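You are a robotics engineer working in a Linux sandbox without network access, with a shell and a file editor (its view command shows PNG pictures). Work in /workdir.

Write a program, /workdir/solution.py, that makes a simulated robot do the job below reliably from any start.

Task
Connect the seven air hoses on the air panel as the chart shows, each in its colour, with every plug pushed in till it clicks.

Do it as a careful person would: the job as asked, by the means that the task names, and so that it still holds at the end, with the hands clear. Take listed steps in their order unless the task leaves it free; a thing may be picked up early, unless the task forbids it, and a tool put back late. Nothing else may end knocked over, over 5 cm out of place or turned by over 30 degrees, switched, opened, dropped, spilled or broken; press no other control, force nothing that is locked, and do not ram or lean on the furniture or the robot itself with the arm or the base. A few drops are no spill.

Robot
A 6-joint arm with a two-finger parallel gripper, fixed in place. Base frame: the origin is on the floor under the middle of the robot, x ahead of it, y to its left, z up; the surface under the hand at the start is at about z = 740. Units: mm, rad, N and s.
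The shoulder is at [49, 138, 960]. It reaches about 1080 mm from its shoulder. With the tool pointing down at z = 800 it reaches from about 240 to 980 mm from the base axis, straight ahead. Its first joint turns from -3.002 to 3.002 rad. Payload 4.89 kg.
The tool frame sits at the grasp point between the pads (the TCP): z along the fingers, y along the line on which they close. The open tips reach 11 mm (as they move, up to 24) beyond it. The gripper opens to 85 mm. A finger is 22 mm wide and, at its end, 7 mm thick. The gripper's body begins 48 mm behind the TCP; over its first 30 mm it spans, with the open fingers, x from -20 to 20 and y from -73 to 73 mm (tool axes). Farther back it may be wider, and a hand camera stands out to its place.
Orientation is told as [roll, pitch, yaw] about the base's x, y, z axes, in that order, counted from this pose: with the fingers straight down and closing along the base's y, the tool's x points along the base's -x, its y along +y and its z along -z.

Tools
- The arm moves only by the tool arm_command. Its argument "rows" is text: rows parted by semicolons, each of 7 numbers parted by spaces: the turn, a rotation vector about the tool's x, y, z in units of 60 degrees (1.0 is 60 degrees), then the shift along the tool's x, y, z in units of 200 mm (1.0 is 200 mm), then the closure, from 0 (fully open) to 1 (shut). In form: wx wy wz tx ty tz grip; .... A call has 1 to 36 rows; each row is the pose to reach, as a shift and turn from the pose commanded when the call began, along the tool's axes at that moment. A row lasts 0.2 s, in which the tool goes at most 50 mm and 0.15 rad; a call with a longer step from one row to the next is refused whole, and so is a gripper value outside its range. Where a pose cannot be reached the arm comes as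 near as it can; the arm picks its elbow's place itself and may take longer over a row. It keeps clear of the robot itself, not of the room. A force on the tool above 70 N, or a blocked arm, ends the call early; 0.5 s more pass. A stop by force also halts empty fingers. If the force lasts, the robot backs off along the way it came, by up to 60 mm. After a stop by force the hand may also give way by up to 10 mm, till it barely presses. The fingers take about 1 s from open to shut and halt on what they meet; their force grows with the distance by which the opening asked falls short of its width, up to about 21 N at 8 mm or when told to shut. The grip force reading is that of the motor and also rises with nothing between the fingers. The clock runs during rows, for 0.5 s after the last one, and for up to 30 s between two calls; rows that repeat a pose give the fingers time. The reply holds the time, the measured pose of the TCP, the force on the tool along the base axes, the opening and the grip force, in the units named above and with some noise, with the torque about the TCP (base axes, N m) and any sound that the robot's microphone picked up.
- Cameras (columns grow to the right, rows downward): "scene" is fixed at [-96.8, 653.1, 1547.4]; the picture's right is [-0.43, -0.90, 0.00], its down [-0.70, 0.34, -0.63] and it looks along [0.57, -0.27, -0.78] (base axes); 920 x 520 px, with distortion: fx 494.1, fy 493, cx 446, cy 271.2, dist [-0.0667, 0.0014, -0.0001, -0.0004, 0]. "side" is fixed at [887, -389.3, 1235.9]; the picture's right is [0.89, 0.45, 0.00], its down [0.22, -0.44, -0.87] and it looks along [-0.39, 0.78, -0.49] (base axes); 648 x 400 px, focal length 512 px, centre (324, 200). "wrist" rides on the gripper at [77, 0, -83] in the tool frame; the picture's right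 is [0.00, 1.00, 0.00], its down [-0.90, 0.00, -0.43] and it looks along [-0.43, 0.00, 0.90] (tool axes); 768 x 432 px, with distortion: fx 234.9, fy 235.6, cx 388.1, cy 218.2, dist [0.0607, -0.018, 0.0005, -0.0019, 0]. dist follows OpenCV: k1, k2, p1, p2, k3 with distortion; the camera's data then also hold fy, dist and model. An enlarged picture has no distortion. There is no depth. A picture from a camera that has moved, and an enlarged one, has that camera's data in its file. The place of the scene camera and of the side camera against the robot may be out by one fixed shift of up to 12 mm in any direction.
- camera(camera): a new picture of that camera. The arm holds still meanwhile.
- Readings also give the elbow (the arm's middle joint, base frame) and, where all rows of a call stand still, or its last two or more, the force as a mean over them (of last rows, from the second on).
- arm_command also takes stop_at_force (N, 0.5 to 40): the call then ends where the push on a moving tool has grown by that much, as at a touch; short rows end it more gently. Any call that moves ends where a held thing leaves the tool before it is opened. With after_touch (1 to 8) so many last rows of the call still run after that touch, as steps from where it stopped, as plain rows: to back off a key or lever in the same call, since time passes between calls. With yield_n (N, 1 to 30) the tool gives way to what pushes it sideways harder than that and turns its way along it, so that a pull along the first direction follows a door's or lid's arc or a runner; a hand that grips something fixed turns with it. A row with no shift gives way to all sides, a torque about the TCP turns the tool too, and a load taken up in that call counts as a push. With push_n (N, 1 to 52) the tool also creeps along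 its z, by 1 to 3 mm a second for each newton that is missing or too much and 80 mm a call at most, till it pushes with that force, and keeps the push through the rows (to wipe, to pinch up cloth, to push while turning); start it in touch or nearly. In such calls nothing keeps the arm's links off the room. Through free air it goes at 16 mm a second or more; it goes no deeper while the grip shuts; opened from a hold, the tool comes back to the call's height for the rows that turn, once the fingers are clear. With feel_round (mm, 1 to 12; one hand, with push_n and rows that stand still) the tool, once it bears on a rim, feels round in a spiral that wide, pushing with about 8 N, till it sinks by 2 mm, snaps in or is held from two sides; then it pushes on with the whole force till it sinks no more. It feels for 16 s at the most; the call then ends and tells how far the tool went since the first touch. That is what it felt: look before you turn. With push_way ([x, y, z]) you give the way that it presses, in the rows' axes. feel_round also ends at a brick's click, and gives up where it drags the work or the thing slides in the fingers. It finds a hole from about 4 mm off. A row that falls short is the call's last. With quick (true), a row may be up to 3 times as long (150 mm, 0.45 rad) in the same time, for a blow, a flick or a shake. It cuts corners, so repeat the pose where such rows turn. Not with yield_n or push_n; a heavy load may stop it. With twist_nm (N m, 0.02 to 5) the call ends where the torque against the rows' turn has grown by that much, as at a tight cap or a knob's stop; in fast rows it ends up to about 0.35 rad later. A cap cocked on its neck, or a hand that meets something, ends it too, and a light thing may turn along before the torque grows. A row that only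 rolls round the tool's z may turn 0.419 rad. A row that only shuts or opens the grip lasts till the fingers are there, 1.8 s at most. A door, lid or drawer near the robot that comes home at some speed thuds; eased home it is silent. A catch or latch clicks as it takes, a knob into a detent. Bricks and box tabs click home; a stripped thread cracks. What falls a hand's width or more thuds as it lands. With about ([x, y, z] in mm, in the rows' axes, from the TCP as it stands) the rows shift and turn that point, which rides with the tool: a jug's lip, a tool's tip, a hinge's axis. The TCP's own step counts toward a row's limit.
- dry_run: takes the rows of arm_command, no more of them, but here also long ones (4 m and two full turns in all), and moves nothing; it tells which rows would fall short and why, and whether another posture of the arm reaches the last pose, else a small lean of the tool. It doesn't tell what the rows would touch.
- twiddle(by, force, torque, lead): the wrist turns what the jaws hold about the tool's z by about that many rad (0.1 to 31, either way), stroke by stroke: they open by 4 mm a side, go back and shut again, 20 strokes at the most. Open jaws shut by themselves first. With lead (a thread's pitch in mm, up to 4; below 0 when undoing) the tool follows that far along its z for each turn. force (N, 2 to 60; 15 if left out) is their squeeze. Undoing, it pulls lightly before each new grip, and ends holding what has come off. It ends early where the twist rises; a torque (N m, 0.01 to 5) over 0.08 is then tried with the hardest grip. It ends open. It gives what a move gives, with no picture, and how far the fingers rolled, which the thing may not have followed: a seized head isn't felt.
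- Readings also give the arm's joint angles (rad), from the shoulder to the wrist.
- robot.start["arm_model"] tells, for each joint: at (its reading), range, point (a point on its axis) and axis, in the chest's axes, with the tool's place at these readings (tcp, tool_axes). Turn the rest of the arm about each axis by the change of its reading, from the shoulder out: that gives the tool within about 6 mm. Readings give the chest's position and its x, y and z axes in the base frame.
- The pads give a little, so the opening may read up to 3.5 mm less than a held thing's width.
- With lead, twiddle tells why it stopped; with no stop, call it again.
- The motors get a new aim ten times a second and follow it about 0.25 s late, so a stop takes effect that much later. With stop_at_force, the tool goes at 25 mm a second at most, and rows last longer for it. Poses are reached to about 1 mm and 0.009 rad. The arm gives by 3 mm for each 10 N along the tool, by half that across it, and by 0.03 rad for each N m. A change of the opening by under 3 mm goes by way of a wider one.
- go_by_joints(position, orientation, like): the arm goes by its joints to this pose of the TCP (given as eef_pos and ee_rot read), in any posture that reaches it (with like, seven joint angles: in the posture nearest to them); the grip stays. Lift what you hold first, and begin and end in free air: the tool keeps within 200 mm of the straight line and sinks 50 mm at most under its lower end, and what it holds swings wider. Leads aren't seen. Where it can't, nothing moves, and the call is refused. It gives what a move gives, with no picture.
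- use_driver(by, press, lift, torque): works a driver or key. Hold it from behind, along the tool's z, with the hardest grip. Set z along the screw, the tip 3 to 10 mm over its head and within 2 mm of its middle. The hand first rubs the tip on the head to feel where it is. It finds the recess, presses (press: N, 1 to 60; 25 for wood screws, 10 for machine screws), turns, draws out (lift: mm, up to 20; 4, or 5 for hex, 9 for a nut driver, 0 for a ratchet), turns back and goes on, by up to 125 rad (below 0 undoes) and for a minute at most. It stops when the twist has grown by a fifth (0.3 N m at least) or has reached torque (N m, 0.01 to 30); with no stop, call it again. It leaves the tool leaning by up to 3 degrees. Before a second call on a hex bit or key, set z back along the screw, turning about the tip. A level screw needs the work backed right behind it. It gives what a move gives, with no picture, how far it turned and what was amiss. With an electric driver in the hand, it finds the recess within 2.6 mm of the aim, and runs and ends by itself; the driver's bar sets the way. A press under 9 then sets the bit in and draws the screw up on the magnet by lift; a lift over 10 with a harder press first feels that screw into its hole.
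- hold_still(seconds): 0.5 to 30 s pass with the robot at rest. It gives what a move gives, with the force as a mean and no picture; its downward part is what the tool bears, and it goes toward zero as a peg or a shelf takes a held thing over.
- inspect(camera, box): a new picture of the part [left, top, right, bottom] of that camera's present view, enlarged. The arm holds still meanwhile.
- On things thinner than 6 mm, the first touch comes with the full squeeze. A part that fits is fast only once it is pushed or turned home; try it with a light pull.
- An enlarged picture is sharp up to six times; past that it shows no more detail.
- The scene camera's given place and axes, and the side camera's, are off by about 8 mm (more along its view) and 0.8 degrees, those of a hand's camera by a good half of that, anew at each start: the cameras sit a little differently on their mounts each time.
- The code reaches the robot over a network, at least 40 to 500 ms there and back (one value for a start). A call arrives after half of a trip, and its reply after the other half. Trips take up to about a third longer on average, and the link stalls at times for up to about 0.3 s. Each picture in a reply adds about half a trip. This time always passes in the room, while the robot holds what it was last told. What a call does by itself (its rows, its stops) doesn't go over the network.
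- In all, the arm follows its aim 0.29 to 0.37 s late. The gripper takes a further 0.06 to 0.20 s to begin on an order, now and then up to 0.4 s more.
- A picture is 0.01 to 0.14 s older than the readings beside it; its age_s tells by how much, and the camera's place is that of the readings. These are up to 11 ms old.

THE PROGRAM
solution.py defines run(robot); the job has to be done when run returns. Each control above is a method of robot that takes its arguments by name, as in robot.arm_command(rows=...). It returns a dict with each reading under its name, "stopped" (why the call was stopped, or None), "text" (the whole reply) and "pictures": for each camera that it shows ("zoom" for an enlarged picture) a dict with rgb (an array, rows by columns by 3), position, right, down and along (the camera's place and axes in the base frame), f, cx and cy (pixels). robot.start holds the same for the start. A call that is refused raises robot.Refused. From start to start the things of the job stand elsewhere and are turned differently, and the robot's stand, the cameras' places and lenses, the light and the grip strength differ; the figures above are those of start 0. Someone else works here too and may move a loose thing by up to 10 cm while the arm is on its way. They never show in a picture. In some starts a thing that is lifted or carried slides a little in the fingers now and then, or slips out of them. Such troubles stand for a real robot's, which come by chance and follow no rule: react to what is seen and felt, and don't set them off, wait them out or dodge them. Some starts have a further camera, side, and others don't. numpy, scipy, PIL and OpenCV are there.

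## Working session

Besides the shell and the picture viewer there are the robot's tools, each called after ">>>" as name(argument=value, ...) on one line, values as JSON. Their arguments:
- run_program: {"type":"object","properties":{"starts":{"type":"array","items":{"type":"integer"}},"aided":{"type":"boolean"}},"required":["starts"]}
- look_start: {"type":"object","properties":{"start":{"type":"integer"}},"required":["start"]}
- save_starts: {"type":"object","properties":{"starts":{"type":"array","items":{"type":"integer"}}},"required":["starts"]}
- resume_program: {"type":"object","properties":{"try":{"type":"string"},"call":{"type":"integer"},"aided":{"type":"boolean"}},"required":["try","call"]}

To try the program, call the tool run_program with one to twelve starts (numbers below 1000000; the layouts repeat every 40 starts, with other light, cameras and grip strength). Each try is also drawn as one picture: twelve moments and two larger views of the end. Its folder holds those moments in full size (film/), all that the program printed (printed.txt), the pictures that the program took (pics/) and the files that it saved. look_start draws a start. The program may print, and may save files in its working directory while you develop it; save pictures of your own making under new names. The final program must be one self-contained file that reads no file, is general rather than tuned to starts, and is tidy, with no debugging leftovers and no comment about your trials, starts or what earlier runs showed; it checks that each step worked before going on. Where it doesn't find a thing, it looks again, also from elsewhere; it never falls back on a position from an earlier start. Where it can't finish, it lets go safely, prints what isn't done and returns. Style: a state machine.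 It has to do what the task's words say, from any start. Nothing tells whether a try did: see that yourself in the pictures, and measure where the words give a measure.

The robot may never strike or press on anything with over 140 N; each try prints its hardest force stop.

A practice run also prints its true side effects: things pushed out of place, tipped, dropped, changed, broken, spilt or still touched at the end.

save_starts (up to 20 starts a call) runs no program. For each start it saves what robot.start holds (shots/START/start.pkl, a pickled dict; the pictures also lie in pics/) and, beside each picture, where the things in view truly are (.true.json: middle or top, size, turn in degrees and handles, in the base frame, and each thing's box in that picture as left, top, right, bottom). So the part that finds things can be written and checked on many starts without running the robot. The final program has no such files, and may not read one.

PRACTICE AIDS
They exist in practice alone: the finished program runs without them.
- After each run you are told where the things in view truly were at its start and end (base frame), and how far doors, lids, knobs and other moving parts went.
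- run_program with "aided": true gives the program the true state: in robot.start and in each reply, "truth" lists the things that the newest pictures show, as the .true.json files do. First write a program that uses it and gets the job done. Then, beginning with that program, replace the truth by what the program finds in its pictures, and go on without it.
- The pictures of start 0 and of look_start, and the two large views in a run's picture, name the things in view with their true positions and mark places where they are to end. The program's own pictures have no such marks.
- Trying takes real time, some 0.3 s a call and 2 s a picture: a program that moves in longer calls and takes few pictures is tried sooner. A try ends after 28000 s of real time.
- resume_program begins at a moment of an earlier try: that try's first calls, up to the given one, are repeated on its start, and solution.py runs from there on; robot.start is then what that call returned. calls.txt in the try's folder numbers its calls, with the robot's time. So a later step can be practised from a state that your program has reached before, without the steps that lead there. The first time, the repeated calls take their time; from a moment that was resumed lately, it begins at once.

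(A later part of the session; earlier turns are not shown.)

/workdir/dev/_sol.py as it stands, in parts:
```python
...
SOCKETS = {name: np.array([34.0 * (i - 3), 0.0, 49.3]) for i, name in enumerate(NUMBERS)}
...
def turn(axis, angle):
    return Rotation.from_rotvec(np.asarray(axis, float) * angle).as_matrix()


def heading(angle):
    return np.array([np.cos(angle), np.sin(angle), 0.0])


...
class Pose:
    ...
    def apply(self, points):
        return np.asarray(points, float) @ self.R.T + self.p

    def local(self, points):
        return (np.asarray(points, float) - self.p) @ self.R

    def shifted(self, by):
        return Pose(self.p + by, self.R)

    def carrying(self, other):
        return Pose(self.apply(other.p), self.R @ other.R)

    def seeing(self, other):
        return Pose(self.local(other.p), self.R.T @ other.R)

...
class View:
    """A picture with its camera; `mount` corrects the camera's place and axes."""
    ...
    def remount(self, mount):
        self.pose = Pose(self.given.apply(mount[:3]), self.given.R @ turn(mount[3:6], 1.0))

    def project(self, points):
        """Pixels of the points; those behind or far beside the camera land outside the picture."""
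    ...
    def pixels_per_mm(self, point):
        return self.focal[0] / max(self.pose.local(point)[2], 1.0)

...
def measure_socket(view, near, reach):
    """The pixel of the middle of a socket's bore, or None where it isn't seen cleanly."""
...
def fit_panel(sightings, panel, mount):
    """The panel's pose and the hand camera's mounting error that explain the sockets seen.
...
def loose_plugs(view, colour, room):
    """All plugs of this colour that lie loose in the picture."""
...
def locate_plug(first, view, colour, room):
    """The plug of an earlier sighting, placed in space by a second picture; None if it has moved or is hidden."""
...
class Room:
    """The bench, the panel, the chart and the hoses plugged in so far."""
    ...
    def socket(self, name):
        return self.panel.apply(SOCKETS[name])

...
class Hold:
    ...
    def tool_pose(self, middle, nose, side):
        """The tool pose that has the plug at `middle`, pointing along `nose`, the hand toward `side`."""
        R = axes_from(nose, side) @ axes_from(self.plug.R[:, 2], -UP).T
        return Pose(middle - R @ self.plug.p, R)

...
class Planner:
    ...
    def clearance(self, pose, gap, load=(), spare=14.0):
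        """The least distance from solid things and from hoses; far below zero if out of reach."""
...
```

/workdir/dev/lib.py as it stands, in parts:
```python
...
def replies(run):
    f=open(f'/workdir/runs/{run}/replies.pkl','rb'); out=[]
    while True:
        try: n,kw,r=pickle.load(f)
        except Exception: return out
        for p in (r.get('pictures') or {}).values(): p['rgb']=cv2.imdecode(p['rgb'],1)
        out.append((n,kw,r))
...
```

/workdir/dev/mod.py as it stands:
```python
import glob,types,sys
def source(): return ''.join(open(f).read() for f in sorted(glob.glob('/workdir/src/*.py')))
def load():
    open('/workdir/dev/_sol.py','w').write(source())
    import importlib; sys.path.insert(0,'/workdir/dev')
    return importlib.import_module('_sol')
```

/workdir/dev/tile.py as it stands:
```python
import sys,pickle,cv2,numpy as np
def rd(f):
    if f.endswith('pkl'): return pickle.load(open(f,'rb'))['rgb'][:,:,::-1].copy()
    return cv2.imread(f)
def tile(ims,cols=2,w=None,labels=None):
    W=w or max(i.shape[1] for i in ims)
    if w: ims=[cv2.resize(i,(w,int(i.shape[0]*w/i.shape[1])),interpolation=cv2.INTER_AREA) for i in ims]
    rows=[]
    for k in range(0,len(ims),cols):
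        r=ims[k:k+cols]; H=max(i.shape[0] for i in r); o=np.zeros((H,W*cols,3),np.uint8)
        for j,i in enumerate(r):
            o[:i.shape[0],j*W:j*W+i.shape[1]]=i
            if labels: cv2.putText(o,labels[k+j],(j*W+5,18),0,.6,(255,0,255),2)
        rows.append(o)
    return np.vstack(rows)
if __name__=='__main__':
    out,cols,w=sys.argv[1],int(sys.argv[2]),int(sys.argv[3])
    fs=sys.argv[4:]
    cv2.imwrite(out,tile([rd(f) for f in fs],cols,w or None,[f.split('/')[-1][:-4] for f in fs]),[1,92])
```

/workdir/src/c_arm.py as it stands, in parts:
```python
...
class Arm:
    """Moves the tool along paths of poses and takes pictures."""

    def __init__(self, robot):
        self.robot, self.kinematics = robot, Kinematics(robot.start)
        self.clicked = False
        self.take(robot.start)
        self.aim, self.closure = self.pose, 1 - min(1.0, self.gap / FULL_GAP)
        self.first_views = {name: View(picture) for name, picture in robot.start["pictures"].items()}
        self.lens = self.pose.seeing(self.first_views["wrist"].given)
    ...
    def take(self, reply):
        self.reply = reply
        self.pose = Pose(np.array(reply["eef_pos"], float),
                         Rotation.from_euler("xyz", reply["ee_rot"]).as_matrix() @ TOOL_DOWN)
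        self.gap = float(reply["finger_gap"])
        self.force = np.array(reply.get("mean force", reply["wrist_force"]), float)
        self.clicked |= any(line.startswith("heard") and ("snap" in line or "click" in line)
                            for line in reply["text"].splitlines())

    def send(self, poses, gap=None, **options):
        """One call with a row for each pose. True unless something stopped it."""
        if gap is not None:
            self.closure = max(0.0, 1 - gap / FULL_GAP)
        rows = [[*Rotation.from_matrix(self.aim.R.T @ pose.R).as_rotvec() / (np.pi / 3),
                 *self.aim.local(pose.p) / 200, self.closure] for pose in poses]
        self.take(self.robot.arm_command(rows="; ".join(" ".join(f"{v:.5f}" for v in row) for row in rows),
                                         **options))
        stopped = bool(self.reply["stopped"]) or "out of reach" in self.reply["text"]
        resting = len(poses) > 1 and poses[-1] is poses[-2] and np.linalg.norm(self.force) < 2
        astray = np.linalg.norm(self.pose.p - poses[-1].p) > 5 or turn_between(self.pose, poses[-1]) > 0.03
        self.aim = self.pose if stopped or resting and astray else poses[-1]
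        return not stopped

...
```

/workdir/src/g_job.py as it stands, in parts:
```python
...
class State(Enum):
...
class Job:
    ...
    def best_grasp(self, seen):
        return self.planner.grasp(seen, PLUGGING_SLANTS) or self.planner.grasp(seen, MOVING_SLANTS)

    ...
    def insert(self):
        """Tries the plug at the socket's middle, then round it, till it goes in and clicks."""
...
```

```bash
cd /workdir && cut -c1-330 runs/013_start35/log.txt
```

```text
above t71.6 [-0.2 -0.2  2.8] [ 0.7  0.5 -0.6] 16.0 None []
felt t85.0 [-1.9  3.1 -9.6] [ 0.2  -0.35  7.07] 14.3 stopped in row 3: it sank and bears again, or is held from two sides; the commanded pose is now the measured one ['the tool went since the first touch: [0.4, 3.7, -8.5]', 'stopped in row 3: it sank and bears again, or is held from two sides; the commanded pose is now the measu
out t87.2 [ 0.2  0.6 12.4] [ 0.16  0.12 -0.06] 14.3 None []
above t90.8 [ 0.8 -1.7  2. ] [ 0.1 -0.6 -0.7] 14.3 None []
felt t99.2 [ -1.7   3.1 -10.1] [ 0.1  -0.15  6.6 ] 14.3 stopped in row 3: it sank and bears again, or is held from two sides; the commanded pose is now the measured one ['the tool went since the first touch: [0.6, 4.3, -8.0]', 'stopped in row 3: it sank and bears again, or is held from two sides; the commanded pose is now the me
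out t101.7 [ 0.5 -1.7 12.4] [ 0.11 -0.31 -0.3 ] 14.3 None []
above t105.3 [-3.2  3.9  3.1] [ 0.2  0.2 -0.7] 14.3 None []
felt t119.2 [ -1.    2.7 -11.9] [-0.37 -1.31  7.02] 14.3 stopped in row 3: it sank and bears again, or is held from two sides; the commanded pose is now the measured one ['the tool went since the first touch: [-0.4, -0.6, -5.4]', 'stopped in row 3: it sank and bears again, or is held from two sides; the commanded pose is now the
out t121.7 [-2.3  3.7 13. ] [-0.14  0.08 -0.04] 14.3 None []
above t125.4 [ 0.1 -0.4  2.9] [-0.4  0.1 -0.3] 14.3 None []
felt t134.5 [ -1.6   3.  -16.1] [-0.57 -0.68  7.53] 14.3 stopped in row 3: it sank and bears again, or is held from two sides; the commanded pose is now the measured one ['the tool went since the first touch: [-0.7, 2.3, -13.6]', 'heard: snap', 'stopped in row 3: it sank and bears again, or is held from two sides; the commanded 
pull 2 t136.6 [ -1.5   2.9 -16. ] [-0.44 -0.38 -2.52] 14.3 None []
pull 4 t138.3 [ -1.2   3.  -15.4] [-1.25 -1.07 -8.5 ] 14.3 None []
pull 6 t139.8 [ -1.6   3.1 -12.1] [-2.12 -1.54 -9.83] 14.3 None []
pull 8 t141.5 [-1.1  3.1 -6.2] [-3.26 -1.42 -2.26] 14.3 None ['heard: pop']
pull 10 t143.1 [-1.3  3.  -5.6] [-1.13 -0.72  0.49] 14.3 None []
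pull 12 t144.7 [-1.3  3.4 -4.4] [ 0.09  0.26 -0.39] 14.3 None []
pull 14 t146.3 [-1.4  3.2 -2.1] [ 0.   -0.2   0.06] 14.3 None []
pull 16 t147.8 [-1.6  4.4 -0.3] [ 0.19 -0.04 -0.05] 14.3 None []
pull 18 t149.5 [-1.4  3.5  1.7] [-0.11 -0.14 -0.22] 14.3 None []
pull 20 t151.1 [-1.4  3.8  3.5] [-0.01 -0.13 -0.2 ] 14.3 None []
pull 22 t152.7 [-1.2  3.6  5.4] [-0.09  0.   -0.26] 14.3 None []
```

```bash
cd /workdir && cat > dev/state.py <<'E'
import sys,pickle; sys.path.insert(0,'/workdir/dev')
from lib import *
import mod; S=mod.load()
class U(pickle.Unpickler):
    def persistent_load(s,i): return getattr(S,i[1]) if i[0]=='cls' else None if i[0]=='robot' else S.State[i[1]]
def job(run,name): return U(open(glob.glob(f'/workdir/runs/{run}/st/{name}*.pkl')[0],'rb')).load()[0]
def pose(r): return S.Pose(np.array(r['eef_pos']),Rot.from_euler('xyz',r['ee_rot']).as_matrix()@S.TOOL_DOWN)
E
cat > /tmp/t1.py <<'E'
from state import *
T={35:{'5':(804,380),'3':(781,404),'A':(611,424),'F':(817,218),'E':(790,245),'6':(829,356)},28:{'3':(639,404),'A':(469,424),'4':(664,381),'E':(649,244),'6':(711,333),'F':(676,218),'5':(687,356)},0:{'E':(543,280),'6':(605,367),'5':(581,392),'3':(533,440),'4':(557,416),'B':(393,430),'F':(570,253)}}
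for s,t in T.items():
    j=job(f'012_start{s}','0*_CARRY'); print(s,j.arm.mount*[1,1,1,57.3,57.3,57.3],j.room.panel.p)
    print({k:np.round((np.r_[v,0]-j.room.socket(k))@j.room.panel.R,1)[:2].tolist() for k,v in t.items()})
E
PYTHONPATH=dev python3 /tmp/t1.py; ls runs/013_start35/pics | head; python3 -c "
import json;d=json.load(open('/workdir/shots/35/pics/000_wrist.true.json'));print(str(d)[:600])"
```

```text
048_zoom.json
048_zoom.png
056_zoom.json
056_zoom.png
064_zoom.json
064_zoom.png
071_zoom.json
071_zoom.png
075_zoom.json
075_zoom.png
{'time_s': 0.0, 'things': [{'name': 'blue air hose', 'centre': [532.0, 609.0, 744.0], 'corners': [[508.0, 664.0, 742.0], [482.0, 644.0, 743.0], [558.0, 537.0, 747.0], [594.0, 564.0, 747.0]], 'top_z': 748.0, 'box': [677, 100, 771, 175]}, {'name': 'blue hose plug', 'centre': [572.0, 519.0, 747.0], 'size': [14.0, 16.0, 47.0], 'yaw': 131.0, 'tilt': 90, 'foot_top_z': [740.0, 754.0], 'box': [645, 151, 680, 171]}, {'name': 'blue hose plug', 'centre': [607.0, 545.0, 747.0], 'size': [14.0, 16.0, 47.0], 'yaw': 126.0, 'tilt': 90, 'foot_top_z': [740.0, 754.0], 'box': [651, 173, 685, 191]}, {'name': 'yelloTraceback (most recent call last):
  File "/tmp/t1.py", line 1, in <module>
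    from state import *
  File "/workdir/dev/state.py", line 2, in <module>
    from lib import *
  File "/workdir/dev/lib.py", line 1, in <module>
    import pickle,cv2,numpy as np,sys,json,glob
ModuleNotFoundError: No module named 'cv2'
```

```bash
cd /workdir && echo $PYTHONPATH; cat > dev/py <<'E'
#!/bin/bash
PYTHONPATH=/workdir/dev:$PYTHONPATH python3 "$@"
E
chmod +x dev/py; dev/py /tmp/t1.py; python3 dev/tile.py /tmp/a.jpg 2 640 runs/013_start35/pics/048_zoom.png runs/013_start35/pics/056_zoom.png
```

```text
35 [-1.75  1.63 -2.33  0.44  0.25  0.48] [804.58 378.72 740.55]
{'5': [-35.3, 0.5], '3': [-0.5, 1.3], 'A': [-1.2, 1.6], 'F': [-1.9, 0.8], 'E': [-2.1, 0.9], '6': [-34.7, 1.1]}
28 [-6.2  -0.86 -4.26 -0.29  0.21  0.  ] [663.64 378.52 739.66]
{'3': [-1.4, 0.7], 'A': [-2.1, 1.0], '4': [-1.5, 2.0], 'E': [-1.5, 0.3], '6': [-2.3, 1.1], 'F': [-2.0, 0.9], '5': [-1.6, 0.5]}
0 [-1.   -2.55 11.26  0.05 -0.16 -0.  ] [555.71 415.06 739.9 ]
{'E': [0.5, 1.5], '6': [0.8, 0.9], '5': [0.2, 1.6], '3': [0.3, 1.6], '4': [0.2, 1.6], 'B': [0.4, 1.5], 'F': [0.7, 1.5]}
```

View /tmp/a.jpg

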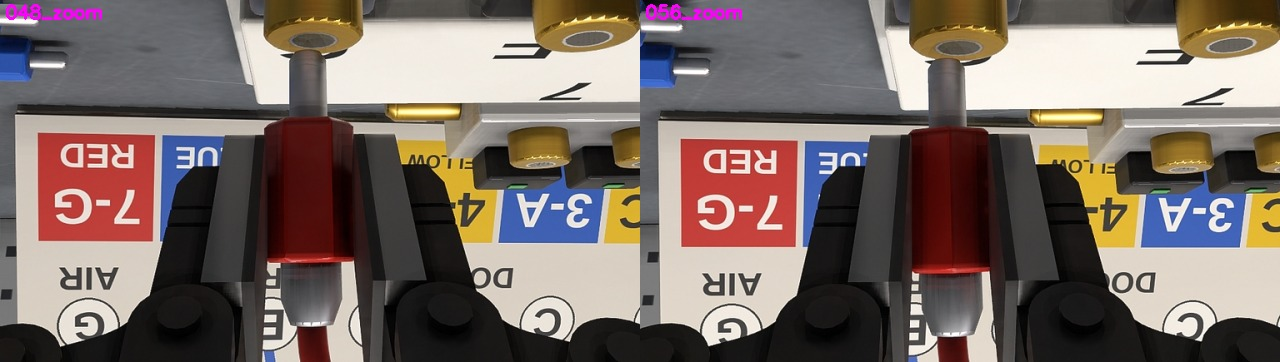

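```bash
cd /workdir && cat > /tmp/t1.py <<'E'
from state import *
for s in (35,28,0):
    R=replies(f'012_start{s}')[:16]; j=job(f'012_start{s}','0*_CARRY')
    sight=[]
    for i in range(3,15):
        n,kw,r=R[i]
        if n!='inspect': continue
        p=r['pictures']['zoom']; v=S.View(p,j.arm.mount,j.arm.gains)
        tp=pose(R[i-1][2]); lens=tp.seeing(v.given)
        px={k:S.measure_socket(v,j.room.socket(k),3) for k in S.SOCKETS}
        sight+=[(v,k,q) for k,q in px.items() if q is not None]
        e=np.array([(v.project(j.room.socket(k))-q)/v.pixels_per_mm(j.room.socket(k)) for k,q in px.items() if q is not None])
        print(s,i,'age',p.get('age_s'),'lens',lens.p,'dpos',np.array(r.get('eef_pos',[0,0,0]))-tp.p if 'eef_pos' in r else None,len(e),e.mean(0),e.std(0),'z',tp.R[:,2])
E
dev/py /tmp/t1.py; cat dev/x_cal.py | head -30
```

```text
35 4 age 0.047 lens [ 78.14  -1.38 -82.06] dpos None 14 [ 0.11 -0.06] [0.04 0.08] z [ 0.01  0.01 -1.  ]
35 6 age 0.026 lens [ 78.39  -1.26 -82.77] dpos None 10 [-0.22  0.02] [0.08 0.13] z [ 0.36  0.37 -0.86]
35 8 age 0.025 lens [ 76.16  -1.41 -81.89] dpos None 6 [-0.08 -0.04] [0.09 0.08] z [ 0.36 -0.25 -0.9 ]
35 10 age 0.025 lens [ 77.19  -1.47 -82.15] dpos None 9 [0.1  0.06] [0.06 0.12] z [ 0.07  0.01 -1.  ]
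35 12 age 0.041 lens [ 78.71  -0.39 -82.44] dpos None 13 [-0.14  0.07] [0.11 0.08] z [ 0.08  0.17 -0.98]
35 14 age 0.025 lens [ 78.85   0.24 -82.59] dpos None 10 [0.09 0.09] [0.07 0.31] z [-0.09  0.34 -0.93]
28 4 age 0.028 lens [ 77.88  -1.59 -82.56] dpos None 14 [ 0.09 -0.09] [0.07 0.03] z [ 0.01  0.01 -1.  ]
28 6 age 0.03 lens [ 78.08  -1.04 -83.06] dpos None 14 [-0.47  0.  ] [0.1  0.14] z [ 0.37  0.36 -0.86]
28 8 age 0.035 lens [ 76.08  -1.16 -81.86] dpos None 11 [ 0.02 -0.14] [0.09 0.11] z [ 0.36 -0.25 -0.9 ]
28 10 age 0.034 lens [ 76.84  -1.47 -82.28] dpos None 12 [0.1  0.04] [0.12 0.09] z [ 0.07  0.01 -1.  ]
28 12 age 0.031 lens [ 78.48  -0.35 -82.32] dpos None 12 [-0.05  0.08] [0.05 0.1 ] z [ 0.07  0.17 -0.98]
28 14 age 0.048 lens [ 78.56   0.3  -82.69] dpos None 9 [0.16 0.28] [0.07 0.41] z [-0.1   0.34 -0.93]
0 4 age 0.117 lens [ 78.     0.29 -82.4 ] dpos None 14 [-0.   -0.05] [0.05 0.04] z [ 0.01  0.01 -1.  ]
0 6 age 0.105 lens [ 77.92   0.37 -83.02] dpos None 14 [-0.07  0.1 ] [0.21 0.16] z [ 0.37  0.37 -0.86]
0 8 age 0.11 lens [ 77.66  -1.19 -82.54] dpos None 10 [ 0.03 -0.01] [0.09 0.17] z [ 0.36 -0.25 -0.9 ]
0 10 age 0.115 lens [ 78.01  -0.2  -82.61] dpos None 10 [0.   0.02] [0.19 0.11] z [ 0.07  0.   -1.  ]
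0 12 age 0.118 lens [ 77.86   0.76 -82.78] dpos None 13 [0.05 0.01] [0.15 0.05] z [ 0.08  0.17 -0.98]
0 14 age 0.1 lens [ 77.18   1.23 -82.49] dpos None 8 [-0.05 -0.02] [0.09 0.05] z [-0.09  0.35 -0.93]
def run(robot):
    robot=_Rec(robot); arm=Arm(robot); K=arm.kinematics
    sc,panel=find_panel(arm.first_views['scene'])
    allp=panel.apply(np.array(list(SOCKETS.values())))
    def go(t,d,b,z,**k):
        pose=arm.looking_at(panel.apply(t),d,panel.yaw+np.radians(b),np.radians(z),**k)
        if K.links(pose) is None: print('unreachable',t,d,b,z); return False
        arm.move(pose,gap=85); print(np.round(panel.local(arm.pose.p)),np.round(arm.pose.p-pose.p,1),round(K.roll(arm.pose),3),arm.reply['joint angles'][-1],'t %.0f'%(_t.time()-robot.t0)); return True
    go([0,-70,42],340,-90,15); v=arm.picture(); sc,panel=refind_panel(v,panel,60,6)
    allp=panel.apply(np.array(list(SOCKETS.values())))
    arm.picture(allp,20)
    for a in [([0,-70,42],300,-90,45),([-30,-60,42],260,-170,40),([-70,-60,42],170,-130,15),([70,-60,42],170,-70,25),([30,-60,42],260,-30,35)]:
        if go(*a): arm.picture(allp,20)
    if go([350,-90,7],330,-130,20): arm.picture(panel.apply([[200,-300,0],[520,-300,0],[200,150,0],[520,150,0]]))
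    if go([110,170,140],480,-90,45): arm.picture(); arm.picture(panel.apply([[-200,60,0],[420,60,0],[-200,300,300],[420,300,300]]))
    if go([-350,-70,7],330,-90,10): arm.picture(panel.apply([[-200,-300,0],[-520,-300,0],[-200,180,0],[-520,180,0]]))
    print(list(arm.reply))
```

```bash
cd /workdir && cat > /tmp/t1.py <<'E'
from state import *
for s in (35,0):
    R=replies(f'012_start{s}')[:60]; j=job(f'012_start{s}','0*_CARRY'); lens=j.arm.lens; print('lens',lens.p)
    inv=S.Pose(-lens.R.T@lens.p,lens.R.T); aim=pose(R[0][2]); 
    for i in range(1,36):
        n,kw,r=R[i]
        if n=='arm_command':
            rows=[np.array(x.split(),float) for x in kw['rows'].split(';')]; v=rows[-1]; prev=aim
            aim=aim.carrying(S.Pose(v[3:6]*200,S.turn(v[:3]*np.pi/3,1))); tp=pose(r); nr=len(rows)
            last=(prev.apply(rows[-1][3:6]*200)-prev.apply(rows[max(0,nr-3)][3:6]*200))
        elif n=='inspect' and kw['camera']=='wrist' or n=='camera':
            p=list(r['pictures'].values())[0]; v=S.View(p); t=v.given.carrying(inv)
            print(i,'read-aim',tp.p-aim.p,'cam-read',t.p-tp.p,'rot(mrad)',Rot.from_matrix(t.R@tp.R.T).as_rotvec()*1e3,'last',np.round(last),[k for k in r if k!='pictures'][:4] if i<3 else '')
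E
dev/py /tmp/t1.py
```

```text
lens [ 77.   -1.6 -82.2]
2 read-aim [-0.52  0.23  0.31] cam-read [-1.02 -0.74 -0.1 ] rot(mrad) [-0.26 -0.66  0.87] last [ 9. 10.  3.] ['stopped', 'text', 'taken']
4 read-aim [0.74 0.62 0.41] cam-read [-1.05 -0.63 -0.22] rot(mrad) [-0.05  0.91  0.49] last [ -1.   2. -12.] 
6 read-aim [ 0.12 -0.41 -0.38] cam-read [-1.46 -0.64 -0.2 ] rot(mrad) [1.63 1.42 1.74] last [-6. -6. -5.] 
8 read-aim [ 0.16 -0.13 -0.03] cam-read [ 0.94 -0.24  0.14] rot(mrad) [ 0.36 -0.84  1.09] last [ 0.  4. -1.] 
10 read-aim [ 0.05  0.13 -0.28] cam-read [-0.12  0.04  0.01] rot(mrad) [-0.25 -0.95 -0.7 ] last [ 3. -0. -3.] 
12 read-aim [ 0.6  -0.16 -0.41] cam-read [-1.91 -1.05 -0.12] rot(mrad) [-0.07  0.61  0.53] last [ 3. -4.  0.] 
14 read-aim [-0.01  0.2   0.48] cam-read [-1.48 -2.31 -0.26] rot(mrad) [-0.04  1.61  1.08] last [-1. -2.  3.] 
16 read-aim [-0.33  0.34 -0.35] cam-read [-1.6  -1.   -0.24] rot(mrad) [0.86 1.24 1.04] last [4. 1. 7.] 
20 read-aim [ 0.06  0.26 -0.02] cam-read [-1.07 -0.55  0.18] rot(mrad) [ 0.66  0.05 -0.03] last [-11.   7.  -2.] 
22 read-aim [ 0.18 -0.54  0.41] cam-read [-1.63 -0.61  0.15] rot(mrad) [ 0.46  1.53 -0.38] last [-6. -7. -9.] 
24 read-aim [ 0.38 -0.14 -0.28] cam-read [-1.98 -1.82 -0.37] rot(mrad) [ 0.73 -1.48 -0.61] last [ 0.  2. -2.] 
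30 read-aim [0.11 0.13 0.22] cam-read [-1.64 -2.09 -0.59] rot(mrad) [ 0.7  -0.4  -0.14] last [0. 0. 0.] 
34 read-aim [ 0.48 -0.66 -0.74] cam-read [-2.02 -0.98 -0.23] rot(mrad) [0.97 1.11 0.9 ] last [  2.  -2. -19.] 
lens [ 77.9  -0.7 -82.6]
2 read-aim [1.06 0.73 0.9 ] cam-read [-1.05  0.66 -0.21] rot(mrad) [ 2.05  1.92 -0.29] last [-5. 10.  2.] ['stopped', 'text', 'taken']
4 read-aim [ 0.22 -0.48  1.14] cam-read [-0.86  0.77 -0.17] rot(mrad) [ 2.3   1.74 -0.85] last [ -1.   0. -12.] 
6 read-aim [-0.09 -0.03  0.87] cam-read [-1.    0.59  0.17] rot(mrad) [ 0.56  2.96 -0.16] last [-6. -6. -4.] 
8 read-aim [-0.63 -0.64 -0.88] cam-read [ 0.06 -0.45  0.21] rot(mrad) [-0.62 -1.45  1.32] last [ 0.  4. -1.] 
10 read-aim [0.26 0.6  0.13] cam-read [-0.16  0.35 -0.03] rot(mrad) [-0.93  0.21 -0.87] last [ 3. -0. -3.] 
12 read-aim [ 0.5   0.97 -0.18] cam-read [-1.29  0.64  0.22] rot(mrad) [ 0.88  1.07 -1.15] last [ 3. -4.  0.] 
14 read-aim [0.75 0.16 0.54] cam-read [-2.24  0.23  0.34] rot(mrad) [ 0.73  4.11 -0.1 ] last [-1. -2.  3.] 
16 read-aim [0.89 0.63 1.32] cam-read [-1.14  0.6   0.4 ] rot(mrad) [1.28 1.71 1.47] last [3. 1. 7.] 
20 read-aim [-1.55  0.08  0.52] cam-read [-0.5   0.64 -0.  ] rot(mrad) [1.6  1.54 0.27] last [-11.   9.  -3.] 
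22 read-aim [-0.44 -0.57  0.81] cam-read [-1.17  0.45  0.48] rot(mrad) [1.12 1.33 0.73] last [-3. -8. -9.] 
24 read-aim [ 0.24  0.24 -0.32] cam-read [-2.49 -1.1  -1.  ] rot(mrad) [-0.31  4.59 -0.98] last [-0.  1. -2.] 
30 read-aim [0.19 0.27 0.49] cam-read [-2.71 -0.97 -0.81] rot(mrad) [0.54 2.51 0.56] last [0. 0. 0.] 
34 read-aim [0.19 0.48 0.41] cam-read [-0.96  0.05  0.19] rot(mrad) [2.61 1.37 0.66] last [  2.  -2. -19.] 
```

```bash
cd /workdir && cat > /tmp/t1.py <<'E'
from state import *
for s in (35,0,28,24):
    R=replies(f'012_start{s}')[:400]; P=[]
    for i in range(1,len(R)):
        n,kw,r=R[i]
        if n=='arm_command': tp=pose(r); f=np.linalg.norm(r['wrist_force'])
        elif (n=='inspect' and kw['camera']=='wrist' or n=='camera') and f<3: P.append((tp,S.View(list(r['pictures'].values())[0]).given))
    L0=P[0][0].seeing(P[0][1])
    def res(x,full):
        B=S.Pose(x[6:9],S.turn(x[9:12]*full/1e3,1)); L=L0.carrying(S.Pose(x[:3],S.turn(x[3:6]/1e3,1))); out=[]
        for tp,g in P:
            c=B.carrying(tp.carrying(L)); out.append(np.r_[g.p-c.p,Rot.from_matrix(g.R@c.R.T).as_rotvec()*300])
        return np.array(out)
    for full in (0,1):
        x=least_squares(lambda x:res(x,full).ravel(),np.zeros(12),loss='soft_l1',f_scale=.3).x
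        print(s,len(P),'lens',L0.apply(x[:3]),'B',x[6:],'rms',res(x,full).std(0))
E
dev/py /tmp/t1.py
```

```text
35 84 lens [ 76.85   0.   -83.04] B [-0.08 -1.76 -0.89  0.    0.    0.  ] rms [0.2  0.19 0.17 0.25 0.27 0.23]
35 84 lens [ 76.87   0.03 -83.07] B [-0.28 -2.25 -0.64 -0.2   0.34  0.43] rms [0.22 0.2  0.18 0.22 0.25 0.22]
0 60 lens [ 76.86  -0.01 -83.04] B [-0.96 -0.6  -0.54  0.    0.    0.  ] rms [0.19 0.15 0.17 0.37 0.32 0.23]
0 60 lens [ 76.92   0.07 -82.96] B [-2.5  -1.46  0.55 -0.68  1.74  0.36] rms [0.24 0.18 0.27 0.21 0.21 0.23]
28 73 lens [ 76.87  -0.01 -82.92] B [ 0.1  -1.64 -0.71  0.    0.    0.  ] rms [0.18 0.2  0.18 0.22 0.28 0.23]
28 73 lens [ 76.85  -0.04 -82.96] B [ 0.88 -2.08 -1.01 -0.32 -0.73  0.3 ] rms [0.2  0.2  0.21 0.19 0.23 0.23]
24 23 lens [ 76.91  -0.01 -83.09] B [-1.07  0.82 -0.74  0.    0.    0.  ] rms [0.17 0.15 0.14 0.16 0.17 0.24]
24 23 lens [ 76.93  -0.03 -83.1 ] B [-0.85  0.56 -0.76 -0.27 -0.21  0.01] rms [0.17 0.15 0.16 0.16 0.16 0.22]
```

```bash
cd /workdir && cat > /tmp/t1.py <<'E'
from state import *
T={35:{'3':(781,404),'A':(611,424),'F':(817,218),'E':(790,245)},28:{'3':(639,404),'A':(469,424),'4':(664,381),'E':(649,244),'6':(711,333),'F':(676,218),'5':(687,356)},0:{'E':(543,280),'6':(605,367),'5':(581,392),'3':(533,440),'4':(557,416),'B':(393,430),'F':(570,253)},24:{'E':(791,316)}}
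for s,t in T.items():
  R=replies(f'012_start{s}')[:200]; j=job(f'012_start{s}','0*_CARRY')
  for mode in ('given','reading'):
    def view(i,mount):
        v=S.View(R[i][2]['pictures']['zoom'],mount,j.arm.gains)
        if mode=='reading':
            k=max(k for k in range(i) if R[k][0]=='arm_command'); v.given=pose(R[k][2]).carrying(j.arm.lens); v.remount(mount)
        return v
    sight=[]
    for i in range(3,15):
        if R[i][0]!='inspect': continue
        v=view(i,j.arm.mount)
        px={k:S.measure_socket(v,j.room.socket(k),5) for k in S.SOCKETS}
        sight+=[(v,k,q) for k,q in px.items() if q is not None]
    panel,mount,err=S.fit_panel(sight,j.room.panel,j.arm.mount)
    print(s,mode,'z %.2f'%panel.p[2],'med %.2f'%np.median(err),'truth-est',np.mean([((np.r_[v,0]-panel.apply(S.SOCKETS[k]))@panel.R)[:2] for k,v in t.items()],0),mount[:3],end=' ')
    room=S.Room(panel); room.chart=j.room.chart
    a,b=view(22,mount),view(24,mount)
    f=min(S.loose_plugs(a,'red',room),key=lambda q:np.linalg.norm(q.plug.p-j.seen.plug.p)); g=S.locate_plug(f,b,'red',room)
    print('plug',panel.local(f.plug.p),panel.local(g.plug.p),round(g.match,2))
E
dev/py /tmp/t1.py
```

```text
35 given z 740.52 med 0.17 truth-est [-1.42  1.15] [-1.73  1.61 -2.32] plug [-306.   -119.29    6.96] [-306.27 -119.91    7.73] 0.73
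35 reading z 740.81 med 0.15 truth-est [ 0.05 -0.22] [ 0.42  1.84 -2.55] plug [-305.71 -119.45    6.96] [-306.33 -120.67    8.08] 0.83
28 given z 739.68 med 0.17 truth-est [-1.81  0.93] [-6.23 -0.82 -4.27] plug [-251.4  -102.72    7.02] [-251.32 -101.75    5.96] 0.91
28 reading z 740.22 med 0.19 truth-est [-0.09 -0.03] [-4.31 -0.9  -4.99] plug [-251.11 -102.1     7.02] [-251.06 -102.27    7.18] 0.93
0 given z 739.90 med 0.14 truth-est [0.44 1.44] [-1.   -2.55 11.26] plug [-273.88 -143.39    6.93] [-273.86 -143.49    7.05] 0.88
0 reading z 741.29 med 0.22 truth-est [-0.07 -0.2 ] [-0.82 -0.17 10.94] plug [-274.06 -142.85    6.93] [-275.04 -143.24    7.15] 0.8
24 given z 740.39 med 0.17 truth-est [0.91 0.96] [ 3.5  -2.17  4.43] plug [-269.66  -88.91    6.95] [-269.62  -89.36    7.32] 0.91
24 reading z 740.81 med 0.16 truth-est [-0.36  0.67] [ 2.46 -0.86  4.16] plug [-270.1   -88.67    6.94] [-269.71  -89.31    7.5 ] 0.91
```

```bash
cd /workdir && cat > /tmp/t1.py <<'E'
from state import *
import re
for s in (35,28,0,24):
  R=replies(f'012_start{s}')[:520]; j=job(f'012_start{s}','0*_CARRY')
  G=[(int(m[1]),m[2],np.array(m[3].split(),float)) for m in re.finditer(r'\[(\d+)\].*GRASP (\d)-. \(([^)]*)\).*\n   located \(',open(f'runs/012_start{s}/log.txt').read()) if int(m[1])<500]
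  col=dict((n,c) for n,l,c in j.links)
  for mode in ('given','posread','reading'):
    def view(i,mount):
        v=S.View(R[i][2]['pictures']['zoom'],mount,j.arm.gains)
        k=max(k for k in range(i) if R[k][0]=='arm_command'); c=pose(R[k][2]).carrying(S.Pose(np.array([76.9,0,-83]),j.arm.lens.R))
        if mode=='reading': v.given=c
        if mode=='posread': v.given=S.Pose(c.p,v.given.R)
        v.remount(mount)
        return v
    sight=[]
    for i in range(3,15):
        if R[i][0]!='inspect': continue
        v=view(i,j.arm.mount)
        px={k:S.measure_socket(v,j.room.socket(k),5) for k in S.SOCKETS}
        sight+=[(v,k,q) for k,q in px.items() if q is not None]
    panel,mount,err=S.fit_panel(sight,j.room.panel,j.arm.mount)
    room=S.Room(panel); room.chart=j.room.chart; out=[]
    for i,n,p in G[:7]:
        if min(abs(p[2]-7),abs(p[2]-42))>.3: continue
        a,b=view(i,mount),view(i+2,mount); P=j.room.panel.apply(p)
        try:
            f=min(S.loose_plugs(a,col[n],room),key=lambda q:np.linalg.norm(q.plug.p-P)); g=S.locate_plug(f,b,col[n],room)
            out.append('%.1f/%.2f'%(panel.local(g.plug.p)[2]-round(p[2]),g.match))
        except Exception as e: out.append('-')
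    print(s,mode,'z %.2f'%panel.p[2],'med %.2f'%np.median(err),*out)
E
dev/py /tmp/t1.py
```

```text
35 given z 740.52 med 0.17 -0.5/0.71 0.6/0.72 -0.4/0.78 -1.5/1.00 0.2/0.89 -0.0/0.79 -0.3/0.87
35 posread z 741.05 med 0.16 -0.6/0.93 0.5/0.69 -0.1/0.91 -0.2/1.00 -0.7/0.85 0.1/0.90 -0.6/0.90
35 reading z 740.86 med 0.15 0.3/0.88 0.4/0.74 0.5/0.81 -0.1/1.00 -1.2/0.85 1.0/0.83 -0.3/0.88
28 given z 739.68 med 0.17 -1.0/0.91 0.9/0.83 -0.1/0.94 -0.1/0.88 -0.9/1.00 -0.4/0.90 0.0/0.86
28 posread z 740.35 med 0.19 -0.4/0.91 -0.3/1.00 -0.4/0.92 -1.0/0.92 -0.5/1.00 -0.5/0.90 -0.7/0.91
28 reading z 740.26 med 0.18 0.2/0.93 0.2/1.00 -0.7/0.95 -0.8/0.93 -0.4/1.00 -0.9/0.90 -1.2/0.84
0 given z 739.90 med 0.14 0.1/0.88 -0.2/0.89 -0.6/0.89 -0.0/0.83 -0.2/0.86 0.0/0.87
0 posread z 740.22 med 0.14 0.0/0.88 -0.2/0.91 -0.7/0.89 -0.2/0.81 -0.2/0.86 -0.5/0.89
0 reading z 741.26 med 0.22 -0.2/0.81 -0.3/0.85 -0.8/0.85 0.1/0.84 0.2/0.83 -0.7/0.85
24 given z 740.39 med 0.17 -0.5/0.83 -0.2/0.88 -0.4/0.91
24 posread z 741.09 med 0.10 -0.4/0.90 -0.2/0.88 -0.3/0.91
24 reading z 740.81 med 0.16 -0.2/0.90 0.0/0.88 0.1/0.91
```

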